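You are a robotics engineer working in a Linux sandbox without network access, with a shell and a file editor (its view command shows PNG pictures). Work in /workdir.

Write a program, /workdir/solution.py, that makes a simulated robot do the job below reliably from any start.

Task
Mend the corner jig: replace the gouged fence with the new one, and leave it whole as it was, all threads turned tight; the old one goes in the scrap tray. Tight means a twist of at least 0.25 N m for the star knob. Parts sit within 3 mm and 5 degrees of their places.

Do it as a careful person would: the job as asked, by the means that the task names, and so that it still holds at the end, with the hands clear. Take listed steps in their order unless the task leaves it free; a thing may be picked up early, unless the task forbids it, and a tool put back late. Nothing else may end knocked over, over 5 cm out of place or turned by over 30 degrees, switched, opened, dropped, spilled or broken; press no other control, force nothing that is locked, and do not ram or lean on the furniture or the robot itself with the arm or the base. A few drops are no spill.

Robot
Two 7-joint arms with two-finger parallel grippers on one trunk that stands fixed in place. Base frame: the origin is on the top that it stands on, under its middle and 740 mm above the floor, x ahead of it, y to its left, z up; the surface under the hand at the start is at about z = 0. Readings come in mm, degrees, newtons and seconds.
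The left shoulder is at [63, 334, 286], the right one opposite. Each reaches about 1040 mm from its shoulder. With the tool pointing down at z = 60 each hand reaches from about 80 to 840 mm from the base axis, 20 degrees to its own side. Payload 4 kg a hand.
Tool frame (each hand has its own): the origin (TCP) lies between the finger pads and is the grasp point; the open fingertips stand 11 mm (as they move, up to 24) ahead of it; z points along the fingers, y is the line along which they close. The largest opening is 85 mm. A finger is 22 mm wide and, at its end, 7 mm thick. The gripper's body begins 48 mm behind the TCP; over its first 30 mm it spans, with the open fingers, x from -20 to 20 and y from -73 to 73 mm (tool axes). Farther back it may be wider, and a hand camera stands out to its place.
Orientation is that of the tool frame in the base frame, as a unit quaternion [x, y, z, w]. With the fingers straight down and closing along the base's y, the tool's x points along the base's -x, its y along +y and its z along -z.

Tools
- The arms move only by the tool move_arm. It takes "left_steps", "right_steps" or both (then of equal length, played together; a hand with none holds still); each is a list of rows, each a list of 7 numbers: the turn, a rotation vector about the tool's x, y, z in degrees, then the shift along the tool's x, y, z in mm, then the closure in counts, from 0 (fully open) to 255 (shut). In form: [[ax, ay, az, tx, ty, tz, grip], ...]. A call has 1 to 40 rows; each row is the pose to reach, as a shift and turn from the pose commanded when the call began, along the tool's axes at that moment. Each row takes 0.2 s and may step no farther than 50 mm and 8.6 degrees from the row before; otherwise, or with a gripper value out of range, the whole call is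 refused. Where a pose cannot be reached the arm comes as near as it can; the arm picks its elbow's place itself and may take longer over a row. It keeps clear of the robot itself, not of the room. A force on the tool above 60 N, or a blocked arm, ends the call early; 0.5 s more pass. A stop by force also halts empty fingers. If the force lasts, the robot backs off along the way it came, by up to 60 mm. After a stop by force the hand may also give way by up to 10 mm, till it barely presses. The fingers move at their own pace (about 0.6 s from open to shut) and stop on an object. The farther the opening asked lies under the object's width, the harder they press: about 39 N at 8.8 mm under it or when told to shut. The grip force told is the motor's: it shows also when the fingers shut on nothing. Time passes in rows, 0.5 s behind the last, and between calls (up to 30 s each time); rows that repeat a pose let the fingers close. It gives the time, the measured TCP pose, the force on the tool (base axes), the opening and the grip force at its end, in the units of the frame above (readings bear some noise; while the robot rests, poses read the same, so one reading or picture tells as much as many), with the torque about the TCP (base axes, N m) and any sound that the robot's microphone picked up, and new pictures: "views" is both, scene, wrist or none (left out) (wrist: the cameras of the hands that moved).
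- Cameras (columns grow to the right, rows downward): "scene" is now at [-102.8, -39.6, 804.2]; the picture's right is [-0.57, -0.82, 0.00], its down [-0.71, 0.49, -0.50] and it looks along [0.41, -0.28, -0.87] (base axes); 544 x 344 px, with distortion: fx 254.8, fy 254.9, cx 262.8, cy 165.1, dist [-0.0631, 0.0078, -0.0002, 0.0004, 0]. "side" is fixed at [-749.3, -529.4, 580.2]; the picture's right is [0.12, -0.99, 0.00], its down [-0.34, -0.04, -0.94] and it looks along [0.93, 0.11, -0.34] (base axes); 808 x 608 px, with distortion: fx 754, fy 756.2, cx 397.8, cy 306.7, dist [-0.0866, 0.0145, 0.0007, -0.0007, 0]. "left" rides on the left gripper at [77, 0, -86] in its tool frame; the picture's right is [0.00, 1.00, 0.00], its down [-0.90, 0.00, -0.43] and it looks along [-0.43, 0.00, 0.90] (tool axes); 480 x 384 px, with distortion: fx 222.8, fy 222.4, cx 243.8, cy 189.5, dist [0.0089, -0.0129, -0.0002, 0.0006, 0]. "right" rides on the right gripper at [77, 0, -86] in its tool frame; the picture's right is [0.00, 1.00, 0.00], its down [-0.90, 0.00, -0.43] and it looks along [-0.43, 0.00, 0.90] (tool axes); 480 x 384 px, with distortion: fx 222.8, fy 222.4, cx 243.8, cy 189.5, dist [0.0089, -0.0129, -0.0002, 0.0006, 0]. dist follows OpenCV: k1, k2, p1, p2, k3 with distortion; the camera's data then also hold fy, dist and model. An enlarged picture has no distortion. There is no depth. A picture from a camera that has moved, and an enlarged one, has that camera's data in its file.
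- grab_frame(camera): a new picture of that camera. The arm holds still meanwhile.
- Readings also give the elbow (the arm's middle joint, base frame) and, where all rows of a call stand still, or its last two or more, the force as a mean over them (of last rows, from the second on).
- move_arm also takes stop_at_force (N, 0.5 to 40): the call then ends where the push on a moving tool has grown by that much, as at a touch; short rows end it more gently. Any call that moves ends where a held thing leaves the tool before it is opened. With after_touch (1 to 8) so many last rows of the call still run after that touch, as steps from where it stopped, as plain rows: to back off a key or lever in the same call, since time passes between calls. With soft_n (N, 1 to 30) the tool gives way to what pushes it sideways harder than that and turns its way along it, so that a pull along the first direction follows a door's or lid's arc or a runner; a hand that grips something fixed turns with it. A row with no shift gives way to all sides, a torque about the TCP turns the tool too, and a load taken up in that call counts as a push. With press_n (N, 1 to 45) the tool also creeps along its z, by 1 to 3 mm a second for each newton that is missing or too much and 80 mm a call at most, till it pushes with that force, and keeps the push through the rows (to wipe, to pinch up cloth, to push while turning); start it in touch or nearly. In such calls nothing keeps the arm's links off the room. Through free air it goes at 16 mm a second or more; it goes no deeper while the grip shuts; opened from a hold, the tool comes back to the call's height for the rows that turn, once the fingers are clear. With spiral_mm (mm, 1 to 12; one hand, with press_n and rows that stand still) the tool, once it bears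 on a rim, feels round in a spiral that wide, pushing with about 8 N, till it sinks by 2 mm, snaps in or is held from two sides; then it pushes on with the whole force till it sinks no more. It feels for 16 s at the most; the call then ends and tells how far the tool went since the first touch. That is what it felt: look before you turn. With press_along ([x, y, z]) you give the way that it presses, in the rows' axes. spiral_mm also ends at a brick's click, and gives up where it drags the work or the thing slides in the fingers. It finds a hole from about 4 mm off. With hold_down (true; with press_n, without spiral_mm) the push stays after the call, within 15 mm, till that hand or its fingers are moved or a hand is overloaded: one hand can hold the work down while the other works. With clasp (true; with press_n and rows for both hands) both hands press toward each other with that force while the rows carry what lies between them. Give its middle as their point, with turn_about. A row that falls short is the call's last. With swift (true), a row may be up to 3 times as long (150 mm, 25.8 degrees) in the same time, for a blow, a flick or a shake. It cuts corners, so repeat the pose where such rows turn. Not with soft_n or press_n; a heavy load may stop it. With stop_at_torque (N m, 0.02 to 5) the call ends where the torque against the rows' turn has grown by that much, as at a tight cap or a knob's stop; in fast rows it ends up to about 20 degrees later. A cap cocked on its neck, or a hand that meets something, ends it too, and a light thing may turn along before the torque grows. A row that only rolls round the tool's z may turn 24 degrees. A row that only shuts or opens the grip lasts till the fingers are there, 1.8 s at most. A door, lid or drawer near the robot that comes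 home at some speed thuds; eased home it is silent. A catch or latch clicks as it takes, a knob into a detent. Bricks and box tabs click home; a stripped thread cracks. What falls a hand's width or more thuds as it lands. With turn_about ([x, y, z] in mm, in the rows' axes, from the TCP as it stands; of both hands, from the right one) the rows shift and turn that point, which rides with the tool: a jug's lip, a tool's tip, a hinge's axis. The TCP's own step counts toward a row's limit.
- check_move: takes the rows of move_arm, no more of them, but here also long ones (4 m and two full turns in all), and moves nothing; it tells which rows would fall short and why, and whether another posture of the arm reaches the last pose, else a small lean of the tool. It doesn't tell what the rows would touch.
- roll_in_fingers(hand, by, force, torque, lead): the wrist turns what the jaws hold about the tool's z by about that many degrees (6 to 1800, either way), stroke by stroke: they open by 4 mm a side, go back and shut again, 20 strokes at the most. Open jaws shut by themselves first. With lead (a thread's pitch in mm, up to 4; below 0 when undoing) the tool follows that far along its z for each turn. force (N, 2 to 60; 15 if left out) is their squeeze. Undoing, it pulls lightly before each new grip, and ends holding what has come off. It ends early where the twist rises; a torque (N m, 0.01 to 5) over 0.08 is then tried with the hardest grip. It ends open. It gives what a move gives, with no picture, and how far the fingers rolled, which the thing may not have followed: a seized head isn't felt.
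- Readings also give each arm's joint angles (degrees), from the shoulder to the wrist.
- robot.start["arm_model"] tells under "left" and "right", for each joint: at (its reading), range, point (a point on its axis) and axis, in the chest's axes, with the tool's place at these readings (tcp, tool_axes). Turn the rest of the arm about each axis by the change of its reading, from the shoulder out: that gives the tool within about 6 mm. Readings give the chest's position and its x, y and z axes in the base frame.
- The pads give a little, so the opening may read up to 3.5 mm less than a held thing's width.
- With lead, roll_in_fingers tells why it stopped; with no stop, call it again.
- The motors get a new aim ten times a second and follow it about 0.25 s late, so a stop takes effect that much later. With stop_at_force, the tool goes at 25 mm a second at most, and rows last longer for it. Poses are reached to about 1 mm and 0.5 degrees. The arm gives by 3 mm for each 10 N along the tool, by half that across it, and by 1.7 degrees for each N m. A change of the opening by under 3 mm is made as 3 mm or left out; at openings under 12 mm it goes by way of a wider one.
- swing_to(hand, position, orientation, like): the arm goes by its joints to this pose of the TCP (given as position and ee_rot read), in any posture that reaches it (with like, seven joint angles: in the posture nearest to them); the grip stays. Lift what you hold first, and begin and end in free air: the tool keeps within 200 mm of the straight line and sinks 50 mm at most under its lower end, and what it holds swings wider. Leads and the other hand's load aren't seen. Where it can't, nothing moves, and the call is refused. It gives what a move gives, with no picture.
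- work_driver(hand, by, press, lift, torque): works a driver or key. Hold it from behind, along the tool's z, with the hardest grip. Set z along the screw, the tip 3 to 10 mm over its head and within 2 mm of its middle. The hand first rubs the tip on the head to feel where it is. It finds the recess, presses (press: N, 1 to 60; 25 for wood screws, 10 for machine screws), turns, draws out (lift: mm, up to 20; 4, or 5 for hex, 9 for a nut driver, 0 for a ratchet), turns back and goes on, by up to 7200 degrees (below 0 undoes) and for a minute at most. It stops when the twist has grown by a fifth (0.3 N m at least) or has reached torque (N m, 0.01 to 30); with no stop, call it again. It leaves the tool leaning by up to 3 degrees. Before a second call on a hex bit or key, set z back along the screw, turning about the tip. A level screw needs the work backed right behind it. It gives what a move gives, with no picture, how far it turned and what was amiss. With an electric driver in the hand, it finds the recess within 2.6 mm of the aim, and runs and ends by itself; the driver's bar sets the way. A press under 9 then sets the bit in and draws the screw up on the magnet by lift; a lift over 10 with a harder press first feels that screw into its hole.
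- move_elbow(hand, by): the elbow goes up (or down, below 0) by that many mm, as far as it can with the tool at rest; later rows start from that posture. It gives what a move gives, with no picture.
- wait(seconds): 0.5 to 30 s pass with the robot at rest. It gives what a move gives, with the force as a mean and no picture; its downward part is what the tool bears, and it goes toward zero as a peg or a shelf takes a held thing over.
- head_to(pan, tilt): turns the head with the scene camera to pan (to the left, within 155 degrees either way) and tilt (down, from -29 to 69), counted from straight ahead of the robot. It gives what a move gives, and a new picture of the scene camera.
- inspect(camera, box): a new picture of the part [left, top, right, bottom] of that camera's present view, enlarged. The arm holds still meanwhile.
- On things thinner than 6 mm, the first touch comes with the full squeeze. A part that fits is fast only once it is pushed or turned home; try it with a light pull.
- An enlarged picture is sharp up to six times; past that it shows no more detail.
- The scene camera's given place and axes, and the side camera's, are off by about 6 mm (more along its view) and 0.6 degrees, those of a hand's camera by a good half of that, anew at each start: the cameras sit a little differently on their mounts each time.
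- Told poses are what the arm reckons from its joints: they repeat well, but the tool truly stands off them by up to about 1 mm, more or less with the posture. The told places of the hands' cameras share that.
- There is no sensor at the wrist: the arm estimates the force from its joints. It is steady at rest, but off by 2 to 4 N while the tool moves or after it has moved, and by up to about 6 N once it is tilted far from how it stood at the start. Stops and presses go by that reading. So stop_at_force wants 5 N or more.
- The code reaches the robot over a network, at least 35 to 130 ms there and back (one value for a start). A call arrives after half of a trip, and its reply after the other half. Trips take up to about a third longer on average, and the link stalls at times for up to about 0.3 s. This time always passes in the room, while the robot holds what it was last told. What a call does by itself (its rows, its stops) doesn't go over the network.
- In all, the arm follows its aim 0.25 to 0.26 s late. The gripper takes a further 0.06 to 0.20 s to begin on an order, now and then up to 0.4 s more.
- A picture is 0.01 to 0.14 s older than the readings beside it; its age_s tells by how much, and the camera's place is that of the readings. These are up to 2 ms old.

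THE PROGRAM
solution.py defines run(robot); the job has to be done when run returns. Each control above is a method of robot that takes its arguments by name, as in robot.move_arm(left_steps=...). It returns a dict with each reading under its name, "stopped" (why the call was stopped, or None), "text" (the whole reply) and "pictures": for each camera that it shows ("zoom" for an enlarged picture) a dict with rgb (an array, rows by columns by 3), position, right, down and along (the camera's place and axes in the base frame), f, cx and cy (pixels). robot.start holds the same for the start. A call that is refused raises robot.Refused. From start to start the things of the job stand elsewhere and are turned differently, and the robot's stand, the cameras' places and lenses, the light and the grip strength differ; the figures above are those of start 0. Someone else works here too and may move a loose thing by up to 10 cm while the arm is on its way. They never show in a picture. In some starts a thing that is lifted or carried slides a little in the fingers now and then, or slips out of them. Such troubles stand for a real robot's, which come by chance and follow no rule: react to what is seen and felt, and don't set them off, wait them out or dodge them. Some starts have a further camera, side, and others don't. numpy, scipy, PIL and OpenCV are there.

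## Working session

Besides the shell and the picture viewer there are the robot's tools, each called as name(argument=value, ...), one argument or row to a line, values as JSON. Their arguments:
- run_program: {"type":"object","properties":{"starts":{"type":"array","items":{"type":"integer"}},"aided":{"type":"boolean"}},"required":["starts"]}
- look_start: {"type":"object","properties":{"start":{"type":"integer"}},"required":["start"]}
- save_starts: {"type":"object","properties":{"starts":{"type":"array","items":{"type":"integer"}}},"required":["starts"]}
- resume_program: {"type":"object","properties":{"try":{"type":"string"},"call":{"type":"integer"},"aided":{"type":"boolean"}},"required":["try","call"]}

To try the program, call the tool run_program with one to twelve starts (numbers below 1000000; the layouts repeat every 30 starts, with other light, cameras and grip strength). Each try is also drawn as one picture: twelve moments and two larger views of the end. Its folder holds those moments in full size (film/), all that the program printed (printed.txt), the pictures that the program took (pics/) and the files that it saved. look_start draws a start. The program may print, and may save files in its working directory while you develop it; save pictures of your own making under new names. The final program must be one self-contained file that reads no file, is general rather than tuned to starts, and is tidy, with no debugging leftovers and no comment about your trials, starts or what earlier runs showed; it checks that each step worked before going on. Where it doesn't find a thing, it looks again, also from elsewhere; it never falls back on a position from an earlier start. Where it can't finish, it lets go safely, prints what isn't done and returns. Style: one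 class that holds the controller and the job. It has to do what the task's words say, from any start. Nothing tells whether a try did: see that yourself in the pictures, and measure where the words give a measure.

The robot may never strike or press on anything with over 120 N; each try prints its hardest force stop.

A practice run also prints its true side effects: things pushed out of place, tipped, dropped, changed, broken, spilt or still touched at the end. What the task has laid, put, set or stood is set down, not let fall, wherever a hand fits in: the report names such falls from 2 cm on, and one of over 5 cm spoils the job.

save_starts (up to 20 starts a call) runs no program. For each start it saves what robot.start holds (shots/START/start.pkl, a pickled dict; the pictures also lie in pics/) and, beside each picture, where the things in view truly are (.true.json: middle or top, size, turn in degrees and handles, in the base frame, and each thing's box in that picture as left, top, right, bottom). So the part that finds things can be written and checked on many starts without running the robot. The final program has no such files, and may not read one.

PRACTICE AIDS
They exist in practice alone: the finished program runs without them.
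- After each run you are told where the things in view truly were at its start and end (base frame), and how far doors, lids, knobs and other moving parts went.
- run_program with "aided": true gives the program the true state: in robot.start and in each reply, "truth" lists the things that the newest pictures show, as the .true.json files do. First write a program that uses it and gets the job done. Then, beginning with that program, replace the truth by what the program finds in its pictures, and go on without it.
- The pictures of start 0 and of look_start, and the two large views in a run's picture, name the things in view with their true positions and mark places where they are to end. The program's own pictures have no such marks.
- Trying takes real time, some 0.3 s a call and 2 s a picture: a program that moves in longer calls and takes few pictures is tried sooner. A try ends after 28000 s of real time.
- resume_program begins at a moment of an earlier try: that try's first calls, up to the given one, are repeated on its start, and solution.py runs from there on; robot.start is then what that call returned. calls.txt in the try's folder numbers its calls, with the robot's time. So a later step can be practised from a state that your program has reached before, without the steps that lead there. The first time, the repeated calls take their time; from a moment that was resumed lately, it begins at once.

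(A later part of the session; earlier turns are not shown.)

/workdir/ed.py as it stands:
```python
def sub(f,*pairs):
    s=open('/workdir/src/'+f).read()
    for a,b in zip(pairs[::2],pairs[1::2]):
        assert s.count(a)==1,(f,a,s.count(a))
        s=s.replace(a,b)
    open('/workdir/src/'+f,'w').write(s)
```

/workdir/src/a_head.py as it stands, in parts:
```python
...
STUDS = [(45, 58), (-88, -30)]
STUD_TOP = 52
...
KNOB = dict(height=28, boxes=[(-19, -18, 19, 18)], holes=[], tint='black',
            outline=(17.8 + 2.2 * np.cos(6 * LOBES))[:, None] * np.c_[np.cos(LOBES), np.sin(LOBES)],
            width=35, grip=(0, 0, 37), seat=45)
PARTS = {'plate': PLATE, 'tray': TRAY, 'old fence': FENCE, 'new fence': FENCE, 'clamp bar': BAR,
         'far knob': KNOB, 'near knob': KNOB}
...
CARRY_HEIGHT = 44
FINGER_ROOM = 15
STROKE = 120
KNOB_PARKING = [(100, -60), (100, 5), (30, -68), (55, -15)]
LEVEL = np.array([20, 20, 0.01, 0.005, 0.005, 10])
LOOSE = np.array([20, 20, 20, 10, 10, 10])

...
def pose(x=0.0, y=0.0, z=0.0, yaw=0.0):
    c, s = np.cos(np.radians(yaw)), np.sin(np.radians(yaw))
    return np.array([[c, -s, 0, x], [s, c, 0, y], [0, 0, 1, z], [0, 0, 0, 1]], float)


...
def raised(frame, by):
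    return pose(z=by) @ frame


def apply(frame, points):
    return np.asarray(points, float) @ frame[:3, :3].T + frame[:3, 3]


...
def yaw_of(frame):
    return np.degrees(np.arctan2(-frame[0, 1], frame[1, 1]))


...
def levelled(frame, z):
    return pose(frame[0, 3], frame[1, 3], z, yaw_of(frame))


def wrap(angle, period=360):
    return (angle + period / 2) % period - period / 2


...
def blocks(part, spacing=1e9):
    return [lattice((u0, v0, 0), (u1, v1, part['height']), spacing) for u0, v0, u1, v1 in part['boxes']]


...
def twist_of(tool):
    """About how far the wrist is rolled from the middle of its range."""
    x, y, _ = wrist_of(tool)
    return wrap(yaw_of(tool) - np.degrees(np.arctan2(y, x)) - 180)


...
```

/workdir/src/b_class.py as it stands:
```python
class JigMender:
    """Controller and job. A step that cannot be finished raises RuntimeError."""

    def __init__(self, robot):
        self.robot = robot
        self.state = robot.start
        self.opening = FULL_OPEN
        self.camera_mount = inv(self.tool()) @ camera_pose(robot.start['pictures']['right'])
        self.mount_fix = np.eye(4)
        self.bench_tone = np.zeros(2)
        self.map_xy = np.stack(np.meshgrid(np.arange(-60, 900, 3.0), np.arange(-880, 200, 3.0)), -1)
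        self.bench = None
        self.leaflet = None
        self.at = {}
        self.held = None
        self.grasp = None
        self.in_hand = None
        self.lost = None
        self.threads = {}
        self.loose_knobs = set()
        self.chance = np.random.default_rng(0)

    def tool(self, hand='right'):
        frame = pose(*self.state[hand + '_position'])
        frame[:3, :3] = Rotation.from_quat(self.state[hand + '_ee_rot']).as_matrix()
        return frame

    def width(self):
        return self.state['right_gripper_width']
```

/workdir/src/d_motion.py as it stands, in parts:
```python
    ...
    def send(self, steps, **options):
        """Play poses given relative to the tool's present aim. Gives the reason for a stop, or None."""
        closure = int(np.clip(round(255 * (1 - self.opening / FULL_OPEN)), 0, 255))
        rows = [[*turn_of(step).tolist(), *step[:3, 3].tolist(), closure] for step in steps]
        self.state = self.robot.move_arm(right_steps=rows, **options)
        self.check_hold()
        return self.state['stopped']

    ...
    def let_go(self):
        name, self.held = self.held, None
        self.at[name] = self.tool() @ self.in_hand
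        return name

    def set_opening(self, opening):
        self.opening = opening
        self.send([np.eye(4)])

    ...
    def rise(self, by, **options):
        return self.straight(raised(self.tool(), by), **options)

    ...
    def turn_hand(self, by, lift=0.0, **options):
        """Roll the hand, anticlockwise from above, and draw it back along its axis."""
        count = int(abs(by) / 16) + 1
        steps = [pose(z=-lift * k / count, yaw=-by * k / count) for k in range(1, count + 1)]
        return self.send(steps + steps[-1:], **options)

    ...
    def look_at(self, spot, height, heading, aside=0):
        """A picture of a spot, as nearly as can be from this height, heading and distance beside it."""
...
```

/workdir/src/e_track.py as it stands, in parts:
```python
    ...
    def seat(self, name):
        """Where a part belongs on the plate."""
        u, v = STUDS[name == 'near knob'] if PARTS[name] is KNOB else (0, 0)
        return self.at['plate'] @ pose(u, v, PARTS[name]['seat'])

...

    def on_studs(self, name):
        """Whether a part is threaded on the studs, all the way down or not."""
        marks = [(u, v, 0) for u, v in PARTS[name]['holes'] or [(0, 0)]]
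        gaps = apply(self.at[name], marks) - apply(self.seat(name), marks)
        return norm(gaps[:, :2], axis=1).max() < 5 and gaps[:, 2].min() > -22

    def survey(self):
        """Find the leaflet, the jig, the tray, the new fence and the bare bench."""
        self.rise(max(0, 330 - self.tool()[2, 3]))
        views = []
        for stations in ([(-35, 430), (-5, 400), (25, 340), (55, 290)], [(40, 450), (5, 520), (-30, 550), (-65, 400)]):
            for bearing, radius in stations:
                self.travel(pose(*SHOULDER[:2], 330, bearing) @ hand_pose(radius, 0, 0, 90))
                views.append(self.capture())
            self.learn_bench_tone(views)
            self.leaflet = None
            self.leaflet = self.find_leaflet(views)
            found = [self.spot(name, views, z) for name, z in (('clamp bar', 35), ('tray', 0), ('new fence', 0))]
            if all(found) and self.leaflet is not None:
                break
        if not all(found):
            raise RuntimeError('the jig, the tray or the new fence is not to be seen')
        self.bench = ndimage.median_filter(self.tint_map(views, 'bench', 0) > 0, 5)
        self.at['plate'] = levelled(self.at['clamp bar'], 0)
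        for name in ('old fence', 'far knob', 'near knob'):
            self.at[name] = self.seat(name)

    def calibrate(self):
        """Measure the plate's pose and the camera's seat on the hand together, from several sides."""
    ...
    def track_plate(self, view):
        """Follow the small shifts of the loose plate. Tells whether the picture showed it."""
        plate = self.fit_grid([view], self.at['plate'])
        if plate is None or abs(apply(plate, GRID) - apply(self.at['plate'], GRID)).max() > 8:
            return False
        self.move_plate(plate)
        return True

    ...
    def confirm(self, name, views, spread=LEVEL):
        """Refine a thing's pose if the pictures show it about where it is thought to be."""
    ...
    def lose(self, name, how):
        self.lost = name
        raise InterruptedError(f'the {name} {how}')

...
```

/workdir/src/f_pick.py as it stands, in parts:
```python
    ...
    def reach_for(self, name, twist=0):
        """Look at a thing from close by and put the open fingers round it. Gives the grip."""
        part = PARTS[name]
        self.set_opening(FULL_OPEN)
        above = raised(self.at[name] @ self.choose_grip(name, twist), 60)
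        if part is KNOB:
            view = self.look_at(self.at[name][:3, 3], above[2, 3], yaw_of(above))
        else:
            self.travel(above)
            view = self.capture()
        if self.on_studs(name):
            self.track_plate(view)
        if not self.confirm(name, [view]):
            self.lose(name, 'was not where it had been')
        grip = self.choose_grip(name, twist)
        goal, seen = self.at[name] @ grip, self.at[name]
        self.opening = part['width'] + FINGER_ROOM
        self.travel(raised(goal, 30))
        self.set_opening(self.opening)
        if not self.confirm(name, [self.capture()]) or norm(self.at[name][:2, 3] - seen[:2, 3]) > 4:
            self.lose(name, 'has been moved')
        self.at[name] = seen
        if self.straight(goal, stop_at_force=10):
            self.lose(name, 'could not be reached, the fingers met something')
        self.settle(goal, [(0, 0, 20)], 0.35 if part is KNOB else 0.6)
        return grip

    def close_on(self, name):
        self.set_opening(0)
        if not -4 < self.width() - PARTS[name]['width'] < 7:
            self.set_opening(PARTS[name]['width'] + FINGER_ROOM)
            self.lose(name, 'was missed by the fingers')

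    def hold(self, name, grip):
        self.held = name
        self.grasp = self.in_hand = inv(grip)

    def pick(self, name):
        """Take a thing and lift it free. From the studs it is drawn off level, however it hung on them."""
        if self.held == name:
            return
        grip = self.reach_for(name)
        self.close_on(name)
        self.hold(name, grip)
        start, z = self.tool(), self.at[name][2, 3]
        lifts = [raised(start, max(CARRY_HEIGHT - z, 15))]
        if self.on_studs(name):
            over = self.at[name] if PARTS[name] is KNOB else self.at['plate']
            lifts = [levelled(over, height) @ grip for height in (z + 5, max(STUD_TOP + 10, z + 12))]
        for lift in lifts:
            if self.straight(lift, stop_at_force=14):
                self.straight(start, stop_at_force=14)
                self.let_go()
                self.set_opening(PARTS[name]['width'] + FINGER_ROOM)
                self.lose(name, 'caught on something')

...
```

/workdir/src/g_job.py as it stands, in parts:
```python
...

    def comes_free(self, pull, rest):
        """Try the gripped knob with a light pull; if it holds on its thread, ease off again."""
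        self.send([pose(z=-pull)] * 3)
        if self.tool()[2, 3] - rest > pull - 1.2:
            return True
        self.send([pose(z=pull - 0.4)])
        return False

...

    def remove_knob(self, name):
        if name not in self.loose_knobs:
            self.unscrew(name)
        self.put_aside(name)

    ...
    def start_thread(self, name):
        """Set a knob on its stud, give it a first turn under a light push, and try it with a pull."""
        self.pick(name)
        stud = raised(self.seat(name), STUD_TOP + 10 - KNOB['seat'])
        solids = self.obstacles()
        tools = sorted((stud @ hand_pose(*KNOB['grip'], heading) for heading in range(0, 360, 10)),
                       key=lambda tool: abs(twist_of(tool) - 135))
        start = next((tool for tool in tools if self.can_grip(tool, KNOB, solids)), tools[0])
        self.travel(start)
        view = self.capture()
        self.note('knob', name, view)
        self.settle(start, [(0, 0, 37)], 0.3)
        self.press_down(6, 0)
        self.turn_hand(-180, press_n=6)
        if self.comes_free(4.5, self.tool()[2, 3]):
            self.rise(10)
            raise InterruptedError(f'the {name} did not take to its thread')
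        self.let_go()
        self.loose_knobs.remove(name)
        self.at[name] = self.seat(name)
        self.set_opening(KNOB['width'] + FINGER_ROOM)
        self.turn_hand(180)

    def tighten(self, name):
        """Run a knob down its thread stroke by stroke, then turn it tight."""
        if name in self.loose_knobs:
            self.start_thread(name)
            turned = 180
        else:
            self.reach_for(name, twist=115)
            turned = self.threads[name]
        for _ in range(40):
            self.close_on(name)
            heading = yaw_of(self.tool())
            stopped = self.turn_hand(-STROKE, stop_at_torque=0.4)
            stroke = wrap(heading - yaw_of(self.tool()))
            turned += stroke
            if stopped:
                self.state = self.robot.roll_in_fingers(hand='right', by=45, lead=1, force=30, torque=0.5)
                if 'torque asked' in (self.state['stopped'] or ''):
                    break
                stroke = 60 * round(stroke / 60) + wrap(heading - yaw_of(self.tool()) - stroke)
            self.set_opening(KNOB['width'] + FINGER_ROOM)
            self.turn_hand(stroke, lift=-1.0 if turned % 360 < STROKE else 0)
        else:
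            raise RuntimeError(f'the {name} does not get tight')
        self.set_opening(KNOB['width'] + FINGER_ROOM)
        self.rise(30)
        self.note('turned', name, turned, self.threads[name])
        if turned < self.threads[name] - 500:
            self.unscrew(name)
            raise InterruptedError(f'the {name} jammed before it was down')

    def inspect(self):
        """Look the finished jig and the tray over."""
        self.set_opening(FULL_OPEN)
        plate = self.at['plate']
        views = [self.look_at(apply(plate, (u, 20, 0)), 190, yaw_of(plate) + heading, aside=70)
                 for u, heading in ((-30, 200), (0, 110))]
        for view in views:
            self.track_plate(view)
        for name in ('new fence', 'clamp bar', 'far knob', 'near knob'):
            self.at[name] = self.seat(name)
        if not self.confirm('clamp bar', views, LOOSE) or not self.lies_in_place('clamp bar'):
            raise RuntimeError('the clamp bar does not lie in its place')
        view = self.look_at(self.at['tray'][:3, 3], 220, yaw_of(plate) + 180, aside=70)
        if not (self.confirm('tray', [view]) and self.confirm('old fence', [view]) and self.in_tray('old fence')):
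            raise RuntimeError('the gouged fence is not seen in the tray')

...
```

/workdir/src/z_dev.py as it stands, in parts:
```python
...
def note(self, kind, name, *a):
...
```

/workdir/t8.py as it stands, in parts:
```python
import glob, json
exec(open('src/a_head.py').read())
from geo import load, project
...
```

```bash
cd /workdir && python3 - <<'E'
import sys; sys.path.insert(0,'/workdir')
from ed import sub
def between(f,a,b,new):
    s=open('/workdir/src/'+f).read(); i=s.index(a); j=s.index(b,i); open('/workdir/src/'+f,'w').write(s[:i]+new+s[j:])
between('e_track.py','    def on_studs','    def survey','''    def stud_gaps(self, part, frame):
        """From the holes of a part in this pose to the studs that stand in them."""
        holes = apply(frame, [(u, v, 0) for u, v in part['holes'] or [(0, 0)]])
        gaps = (apply(self.at['plate'], [(u, v, 0) for u, v in STUDS])[:, None] - holes).reshape(-1, 3)[:, :2]
        return gaps[norm(gaps, axis=1) < 6]

''')
sub('f_pick.py',"        if self.on_studs(name):\n            self.track_plate(view)","        if len(self.stud_gaps(part, self.at[name])):\n            self.track_plate(view)")
between('f_pick.py',"        start, z = self.tool()","        for lift in lifts",'''        part, start = PARTS[name], self.tool()
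        underside = apply(self.at[name], np.concatenate(blocks(part)) * (1, 1, 0))[:, 2]
        lifts = [raised(start, max(CARRY_HEIGHT - underside.min(), 15))]
        gaps = self.stud_gaps(part, levelled(self.at[name], 0))
        if len(gaps):
            lifts = [pose(*gaps.mean(0)) @ levelled(self.at[name], z) @ grip
                     for z in (underside.max() + 3, max(underside.max(), STUD_TOP) + 10)]
''')
sub('f_pick.py',"""                self.set_opening(PARTS[name]['width'] + FINGER_ROOM)
                self.lose(name, 'caught""","""                self.set_opening(part['width'] + FINGER_ROOM)
                self.lose(name, 'caught""")
between('g_job.py',"    def comes_free","    def remove_knob",'''    def comes_free(self, pull):
        """Try the gripped knob with a light pull; if it holds on its thread, ease off again."""
        rest = self.tool()[2, 3]
        self.send([pose(z=-pull)] * 3)
        if self.tool()[2, 3] - rest > 1.9:
            return True
        self.send([pose(z=3)])
        return False

    def turn_back(self, twist, z):
        """Open, and roll the hand to the knob's flats that lie nearest this twist, at the knob's present height."""
        self.set_opening(KNOB['width'] + FINGER_ROOM)
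        lift = z - self.tool()[2, 3]
        self.turn_hand(60 * round((twist - twist_of(self.tool())) / 60), lift if abs(lift) > 1.2 else 0)

    def unscrew(self, name):
        """Undo a knob stroke by stroke, and lift it off its stud."""
        grip = self.reach_for(name, twist=0)
        bottom = self.tool()[2, 3]
        for turned in range(STROKE, 2 * THREAD, STROKE):
            self.close_on(name)
            self.turn_hand(STROKE)
            if self.comes_free(3.3):
                self.hold(name, grip)
                self.wound[name] = 0
                if not self.rise(10, stop_at_force=8):
                    return
                self.let_go()
                self.wound[name] = STROKE
            self.turn_back(0, bottom + min(turned, THREAD) / 360)
        raise RuntimeError(f'the {name} does not come off')

''')
sub('g_job.py',"        if name not in self.loose_knobs:\n","        if self.wound[name]:\n",
"""        if self.comes_free(4.5, self.tool()[2, 3]):""","""        if self.comes_free(5.2):""",
"""        self.loose_knobs.remove(name)
        self.at[name] = self.seat(name)
        self.set_opening(KNOB['width'] + FINGER_ROOM)
        self.turn_hand(180)
""","""        self.wound[name] = 180
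        self.at[name] = self.seat(name)
        self.turn_back(115, self.knob_height(name))
""")
between('g_job.py',"    def tighten","    def inspect",'''    def knob_height(self, name):
        """The height at which to grip a knob, going by how far it is wound on; the pitch is 1 mm."""
        return KNOB['seat'] + KNOB['grip'][2] + (THREAD - self.wound[name]) / 360

    def tighten(self, name):
        """Run a knob down its thread stroke by stroke, then turn it tight."""
        if self.wound[name]:
            self.at[name][2, 3] = self.knob_height(name) - KNOB['grip'][2]
            self.reach_for(name, twist=115)
        else:
            self.start_thread(name)
        while True:
            self.close_on(name)
            heading = yaw_of(self.tool())
            stiff = self.turn_hand(-STROKE, stop_at_torque=0.4)
            if stiff:
                self.state = self.robot.roll_in_fingers(hand='right', by=45, lead=1, force=30, torque=TIGHT)
            self.wound[name] += max(wrap(heading - yaw_of(self.tool())), 10)
            if stiff and 'torque asked' in (self.state['stopped'] or ''):
                break
            if self.wound[name] > THREAD + 720:
                self.wound[name] = THREAD
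                self.rise(0)
                self.turn_back(0, self.tool()[2, 3] + 30)
                self.unscrew(name)
                raise InterruptedError(f'the {name} turned without getting tight')
            self.turn_back(115, self.knob_height(name))
        self.set_opening(KNOB['width'] + FINGER_ROOM)
        self.rise(30)
        self.note('turned', name, self.wound[name])
        if self.wound[name] < THREAD - 400:
            self.unscrew(name)
            raise InterruptedError(f'the {name} jammed before it was down')

''')
between('g_job.py',"        while True:\n            self.close_on","    def inspect",'''        tight = False
        while not tight and self.wound[name] < THREAD + 720:
            self.turn_back(115, self.knob_height(name))
            self.close_on(name)
            heading = yaw_of(self.tool())
            if self.turn_hand(-STROKE, stop_at_torque=0.4):
                self.state = self.robot.roll_in_fingers(hand='right', by=45, lead=1, force=30, torque=TIGHT)
                tight = 'torque asked' in (self.state['stopped'] or '')
            self.wound[name] += max(wrap(heading - yaw_of(self.tool())), 30)
        self.set_opening(KNOB['width'] + FINGER_ROOM)
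        self.rise(30)
        self.note('turned', name, self.wound[name])
        if not tight or self.wound[name] < THREAD - 400:
            self.unscrew(name)
            raise InterruptedError(f'the {name} did not run down its thread and get tight')

''')
sub('g_job.py',"""        self.at[name] = self.seat(name)
        self.turn_back(115, self.knob_height(name))
""","""        self.at[name] = self.seat(name)
""",
"""        self.turn_hand(60 * round((twist - twist_of(self.tool())) / 60), lift if abs(lift) > 1.2 else 0)""",
"""        self.turn_hand(60 * round((twist - twist_of(self.tool())) / 60), lift if abs(lift) > 1.2 else 0)""",
"""        view = self.look_at(self.at['tray']""","""        for name in ('far knob', 'near knob', 'new fence'):
            self.confirm(name, views, LOOSE)
        view = self.look_at(self.at['tray']""")
sub('b_class.py',"""        self.threads = {}
        self.loose_knobs = set()
""","""        self.wound = {'far knob': THREAD, 'near knob': THREAD}
""")
sub('a_head.py',"STROKE = 120\n","STROKE = 120\nTHREAD = 1940\nTIGHT = 0.5\n")
E
./build.sh
```

```text
1261 solution.py
```

run_program(
  starts=[0,1,4,6,7,8,9,13],
  aided=true,
)

```text
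start 0: the program ran to its end; ended at 478 s after 316 calls; force stops 0; side effects: none; picture: runs/017_start0/film.png
truly, at the start (base frame, mm): new fence middle [188.0, -196.0, 9.0], turned 3.0 degrees; clamp bar middle [356.0, -367.0, 40.0], turned -45.0 degrees; star knob middle [434.0, -379.0, 59.0], turned -45.0 degrees; star knob middle [278.0, -347.0, 59.0], turned -45.0 degrees; gouged fence middle [358.0, -381.0, 26.0], turned -45.0 degrees; scrap tray top [573.0, -572.0, 4.0], turned -45.0 degrees; jig plate middle [361.0, -388.0, 26.0], turned -45.0 degrees; scrap tray middle [573.0, -572.0, 18.0], turned -45.0 degrees; jig leaflet middle [641.0, -261.0, 133.0], turned -29.0 degrees
truly, at the end (base frame, mm): new fence middle [188.0, -196.0, 9.0], turned 3.0 degrees; clamp bar middle [292.0, -480.0, 5.0], turned 100.0 degrees; star knob middle [391.0, -503.0, 31.0], turned 16.0 degrees; star knob middle [435.0, -455.0, 31.0], turned 15.0 degrees; gouged fence middle [575.0, -579.0, 13.0], turned -46.0 degrees; scrap tray top [576.0, -568.0, 4.0], turned -46.0 degrees; scrap tray middle [576.0, -568.0, 18.0], turned -46.0 degrees; jig plate middle [361.0, -389.0, 26.0], turned -45.0 degrees
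the tray was not where it had been; trying again
the old fence did not come to rest where it should; trying again
the old fence did not come to rest where it should; trying again
the old fence did not come to rest where it should; trying again
the old fence did not come to rest where it should; trying again
the old fence did not come to rest where it should; trying again
the old fence did not come to rest where it should; trying again
the old fence did not come to rest where it should; trying again
Stopped: too many tries went wrong. Not done: scrap the gouged fence, fit the new fence, put back the clamp bar, tighten the near knob, tighten the far knob, check the work.

start 1: the program ran to its end; ended at 242 s after 157 calls; force stops 0; side effects: none; picture: runs/017_start1/film.png
truly, at the start (base frame, mm): new fence middle [138.0, -199.0, 9.0], turned -60.0 degrees; clamp bar middle [356.0, -367.0, 40.0], turned -45.0 degrees; star knob middle [434.0, -379.0, 59.0], turned -45.0 degrees; star knob middle [278.0, -347.0, 59.0], turned -45.0 degrees; gouged fence middle [358.0, -381.0, 26.0], turned -45.0 degrees; scrap tray top [573.0, -572.0, 4.0], turned -45.0 degrees; jig leaflet middle [450.0, -163.0, 133.0], turned -43.0 degrees; jig plate middle [361.0, -388.0, 26.0], turned -45.0 degrees; scrap tray middle [573.0, -572.0, 18.0], turned -45.0 degrees
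truly, at the end (base frame, mm): new fence middle [138.0, -199.0, 9.0], turned -60.0 degrees; clamp bar middle [356.0, -367.0, 40.0], turned -45.0 degrees; star knob middle [390.0, -501.0, 31.0], turned 135.0 degrees; star knob middle [278.0, -347.0, 59.0], turned -45.0 degrees; gouged fence middle [358.0, -381.0, 26.0], turned -45.0 degrees; jig leaflet middle [450.0, -163.0, 133.0], turned -43.0 degrees
the near knob was not where it had been; trying again
the near knob was not where it had been; trying again
Stopped: the fingers cannot get at the near knob. Not done: take off the near knob, take off the clamp bar, scrap the gouged fence, fit the new fence, put back the clamp bar, tighten the near knob, tighten the far knob, check the work.

start 4: the program ran to its end; ended at 493 s after 314 calls; force stops 0; side effects: none; picture: runs/017_start4/film.png
truly, at the start (base frame, mm): new fence middle [184.0, -208.0, 9.0], turned -146.0 degrees; clamp bar middle [356.0, -367.0, 40.0], turned -45.0 degrees; star knob middle [434.0, -379.0, 59.0], turned -45.0 degrees; star knob middle [278.0, -347.0, 59.0], turned -45.0 degrees; gouged fence middle [358.0, -381.0, 26.0], turned -45.0 degrees; scrap tray top [573.0, -572.0, 4.0], turned -45.0 degrees; jig leaflet middle [585.0, -200.0, 133.0], turned -55.0 degrees; jig plate middle [361.0, -388.0, 26.0], turned -45.0 degrees; scrap tray middle [573.0, -572.0, 18.0], turned -45.0 degrees
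truly, at the end (base frame, mm): new fence middle [184.0, -208.0, 9.0], turned -146.0 degrees; clamp bar middle [291.0, -480.0, 5.0], turned 100.0 degrees; star knob middle [388.0, -502.0, 31.0], turned 15.0 degrees; star knob middle [435.0, -455.0, 31.0], turned 15.0 degrees; gouged fence middle [573.0, -574.0, 13.0], turned -47.0 degrees; scrap tray top [576.0, -569.0, 4.0], turned -46.0 degrees; scrap tray middle [576.0, -569.0, 18.0], turned -46.0 degrees; jig plate middle [361.0, -388.0, 26.0], turned -45.0 degrees
the tray was not where it had been; trying again
the old fence did not come to rest where it should; trying again
the old fence did not come to rest where it should; trying again
the old fence did not come to rest where it should; trying again
the old fence did not come to rest where it should; trying again
the old fence did not come to rest where it should; trying again
the old fence did not come to rest where it should; trying again
the old fence did not come to rest where it should; trying again
Stopped: too many tries went wrong. Not done: scrap the gouged fence, fit the new fence, put back the clamp bar, tighten the near knob, tighten the far knob, check the work.

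start 6: the program ran to its end; ended at 471 s after 313 calls; force stops 0; side effects: fj worn was dropped, not set down; picture: runs/017_start6/film.png
truly, at the start (base frame, mm): new fence middle [166.0, -113.0, 9.0], turned -154.0 degrees; clamp bar middle [356.0, -367.0, 40.0], turned -45.0 degrees; star knob middle [434.0, -379.0, 59.0], turned -45.0 degrees; star knob middle [278.0, -347.0, 59.0], turned -45.0 degrees; gouged fence middle [358.0, -381.0, 26.0], turned -45.0 degrees; scrap tray top [573.0, -572.0, 4.0], turned -45.0 degrees; jig leaflet middle [583.0, -192.0, 133.0], turned -51.0 degrees; scrap tray middle [573.0, -572.0, 18.0], turned -45.0 degrees; jig plate middle [361.0, -388.0, 26.0], turned -45.0 degrees
truly, at the end (base frame, mm): new fence middle [166.0, -113.0, 9.0], turned -154.0 degrees; clamp bar middle [350.0, -270.0, 5.0], turned -50.0 degrees; star knob middle [390.0, -501.0, 31.0], turned 16.0 degrees; star knob middle [435.0, -457.0, 31.0], turned 15.0 degrees; gouged fence middle [559.0, -576.0, 13.0], turned -47.0 degrees; scrap tray top [573.0, -572.0, 4.0], turned -45.0 degrees; scrap tray middle [573.0, -572.0, 18.0], turned -45.0 degrees; jig plate middle [361.0, -389.0, 26.0], turned -45.0 degrees
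the tray was not where it had been; trying again
the old fence did not come to rest where it should; trying again
the old fence did not come to rest where it should; trying again
the old fence did not come to rest where it should; trying again
the old fence did not come to rest where it should; trying again
the old fence did not come to rest where it should; trying again
the old fence did not come to rest where it should; trying again
the old fence did not come to rest where it should; trying again
Stopped: too many tries went wrong. Not done: scrap the gouged fence, fit the new fence, put back the clamp bar, tighten the near knob, tighten the far knob, check the work.

start 7: the program ran to its end; ended at 559 s after 355 calls; force stops 0; side effects: none; picture: runs/017_start7/film.png
truly, at the start (base frame, mm): new fence middle [194.0, -172.0, 9.0], turned -66.0 degrees; clamp bar middle [427.0, -437.0, 40.0], turned -45.0 degrees; star knob middle [505.0, -450.0, 59.0], turned -45.0 degrees; star knob middle [349.0, -418.0, 59.0], turned -45.0 degrees; gouged fence middle [429.0, -452.0, 26.0], turned -45.0 degrees; scrap tray top [644.0, -643.0, 4.0], turned -45.0 degrees; jig plate middle [432.0, -459.0, 26.0], turned -45.0 degrees; scrap tray middle [644.0, -643.0, 18.0], turned -45.0 degrees; jig leaflet middle [677.0, -314.0, 133.0], turned -38.0 degrees
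truly, at the end (base frame, mm): new fence middle [194.0, -172.0, 9.0], turned -66.0 degrees; clamp bar middle [352.0, -553.0, 5.0], turned 100.0 degrees; star knob middle [462.0, -571.0, 31.0], turned 75.0 degrees; star knob middle [506.0, -526.0, 31.0], turned 75.0 degrees; gouged fence middle [634.0, -646.0, 13.0], turned -46.0 degrees; scrap tray top [644.0, -643.0, 4.0], turned -45.0 degrees; scrap tray middle [644.0, -643.0, 18.0], turned -45.0 degrees; jig plate middle [432.0, -459.0, 26.0], turned -45.0 degrees
the near knob was not where it had been; trying again
the near knob was not where it had been; trying again
the old fence slipped out of the fingers; trying again
the tray was not where it had been; trying again
the tray was not where it had been; trying again
the old fence did not come to rest where it should; trying again
the old fence did not come to rest where it should; trying again
the old fence did not come to rest where it should; trying again
the old fence did not come to rest where it should; trying again
the old fence did not come to rest where it should; trying again
Stopped: too many tries went wrong. Not done: scrap the gouged fence, fit the new fence, put back the clamp bar, tighten the near knob, tighten the far knob, check the work.

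start 8: the program ran to its end; ended at 564 s after 375 calls; force stops 0; side effects: none; picture: runs/017_start8/film.png
truly, at the start (base frame, mm): new fence middle [260.0, -311.0, 9.0], turned -119.0 degrees; clamp bar middle [427.0, -437.0, 40.0], turned -45.0 degrees; star knob middle [505.0, -450.0, 59.0], turned -45.0 degrees; star knob middle [349.0, -418.0, 59.0], turned -45.0 degrees; gouged fence middle [428.0, -452.0, 26.0], turned -45.0 degrees; scrap tray top [644.0, -643.0, 4.0], turned -45.0 degrees; jig plate middle [432.0, -459.0, 26.0], turned -45.0 degrees; jig leaflet middle [561.0, -191.0, 133.0], turned -53.0 degrees; scrap tray middle [644.0, -643.0, 18.0], turned -45.0 degrees
truly, at the end (base frame, mm): new fence middle [260.0, -311.0, 9.0], turned -119.0 degrees; clamp bar middle [370.0, -559.0, 5.0], turned 100.0 degrees; star knob middle [461.0, -571.0, 31.0], turned 15.0 degrees; star knob middle [507.0, -525.0, 31.0], turned 15.0 degrees; gouged fence middle [640.0, -652.0, 13.0], turned -46.0 degrees; scrap tray top [644.0, -643.0, 4.0], turned -45.0 degrees; scrap tray middle [644.0, -643.0, 18.0], turned -45.0 degrees; jig leaflet middle [561.0, -191.0, 133.0], turned -53.0 degrees; jig plate middle [432.0, -459.0, 26.0], turned -45.0 degrees
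the near knob has been moved; trying again
the near knob has been moved; trying again
the near knob has been moved; trying again
the near knob has been moved; trying again
the near knob has been moved; trying again
the tray was not where it had been; trying again
the old fence did not come to rest where it should; trying again
the old fence did not come to rest where it should; trying again
the old fence did not come to rest where it should; trying again
the old fence did not come to rest where it should; trying again
the old fence did not come to rest where it should; trying again
the old fence did not come to rest where it should; trying again
the old fence did not come to rest where it should; trying again
Stopped: too many tries went wrong. Not done: scrap the gouged fence, fit the new fence, put back the clamp bar, tighten the near knob, tighten the far knob, check the work.

start 9: the program ran to its end; ended at 517 s after 330 calls; force stops 0; side effects: none; picture: runs/017_start9/film.png
truly, at the start (base frame, mm): new fence middle [188.0, -246.0, 9.0], turned 144.0 degrees; clamp bar middle [356.0, -367.0, 40.0], turned -45.0 degrees; star knob middle [434.0, -379.0, 59.0], turned -45.0 degrees; star knob middle [278.0, -347.0, 59.0], turned -45.0 degrees; gouged fence middle [358.0, -381.0, 26.0], turned -45.0 degrees; scrap tray top [573.0, -572.0, 4.0], turned -45.0 degrees; jig leaflet middle [561.0, -158.0, 133.0], turned -45.0 degrees; scrap tray middle [573.0, -572.0, 18.0], turned -45.0 degrees; jig plate middle [361.0, -388.0, 26.0], turned -45.0 degrees
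truly, at the end (base frame, mm): new fence middle [188.0, -246.0, 9.0], turned 144.0 degrees; clamp bar middle [286.0, -211.0, 5.0], turned -40.0 degrees; star knob middle [389.0, -501.0, 31.0], turned 136.0 degrees; star knob middle [435.0, -455.0, 31.0], turned 16.0 degrees; gouged fence middle [573.0, -576.0, 13.0], turned -45.0 degrees; scrap tray top [573.0, -572.0, 4.0], turned -45.0 degrees; scrap tray middle [573.0, -572.0, 18.0], turned -45.0 degrees; jig leaflet middle [561.0, -158.0, 133.0], turned -45.0 degrees; jig plate middle [360.0, -388.0, 26.0], turned -45.0 degrees
the tray was not where it had been; trying again
the old fence did not come to rest where it should; trying again
the old fence did not come to rest where it should; trying again
the old fence did not come to rest where it should; trying again
the old fence did not come to rest where it should; trying again
the old fence did not come to rest where it should; trying again
the tray was not where it had been; trying again
the old fence did not come to rest where it should; trying again
Stopped: too many tries went wrong. Not done: scrap the gouged fence, fit the new fence, put back the clamp bar, tighten the near knob, tighten the far knob, check the work.

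start 13: the program ran to its end; ended at 1036 s after 580 calls; force stops 0; side effects: none; picture: runs/017_start13/film.png
truly, at the start (base frame, mm): new fence middle [189.0, -164.0, 9.0], turned 180.0 degrees; clamp bar middle [427.0, -437.0, 40.0], turned -45.0 degrees; star knob middle [505.0, -450.0, 59.0], turned -45.0 degrees; star knob middle [349.0, -418.0, 59.0], turned -45.0 degrees; gouged fence middle [429.0, -452.0, 26.0], turned -45.0 degrees; scrap tray top [644.0, -643.0, 4.0], turned -45.0 degrees; jig plate middle [432.0, -459.0, 26.0], turned -45.0 degrees; jig leaflet middle [642.0, -329.0, 133.0], turned -44.0 degrees; scrap tray middle [644.0, -643.0, 18.0], turned -45.0 degrees
truly, at the end (base frame, mm): new fence middle [429.0, -451.0, 26.0], turned -45.0 degrees; clamp bar middle [428.0, -437.0, 40.0], turned -45.0 degrees; star knob middle [506.0, -449.0, 59.0], turned -113.0 degrees; star knob middle [350.0, -418.0, 59.0], turned -76.0 degrees; gouged fence middle [643.0, -651.0, 13.0], turned -45.0 degrees; scrap tray top [644.0, -643.0, 4.0], turned -45.0 degrees; scrap tray middle [644.0, -643.0, 18.0], turned -45.0 degrees; jig leaflet middle [642.0, -329.0, 133.0], turned -44.0 degrees; jig plate middle [433.0, -458.0, 26.0], turned -45.0 degrees
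the near knob was not where it had been; trying again
the old fence slipped out of the fingers; trying again
the new fence slipped out of the fingers; trying again
the far knob did not take to its thread; trying again
the far knob did not take to its thread; trying again
the far knob did not take to its thread; trying again
the far knob did not take to its thread; trying again
Stopped: the gouged fence is not seen in the tray. Not done: check the work.
```

```bash
cd /workdir && ls && wc -l src/*.py
```

```text
__pycache__
base.py
build.sh
e1.py
e2.py
ed.py
exp.sh
geo.py
lay.py
lg.sh
lst.py
mont.py
off.py
old
pics
runs
shots
solution.py
src
start0
summ.py
t1.py
t10.py
t11.py
t12.py
t2.py
t20.py
t21.py
t3.py
t4.py
t5.py
t6.py
t7.py
t8.py
t9.py
v
  180 src/a_head.py
   29 src/b_class.py
  262 src/c_vision.py
  172 src/d_motion.py
  142 src/e_track.py
  173 src/f_pick.py
  236 src/g_job.py
   67 src/z_dev.py
 1261 total
```

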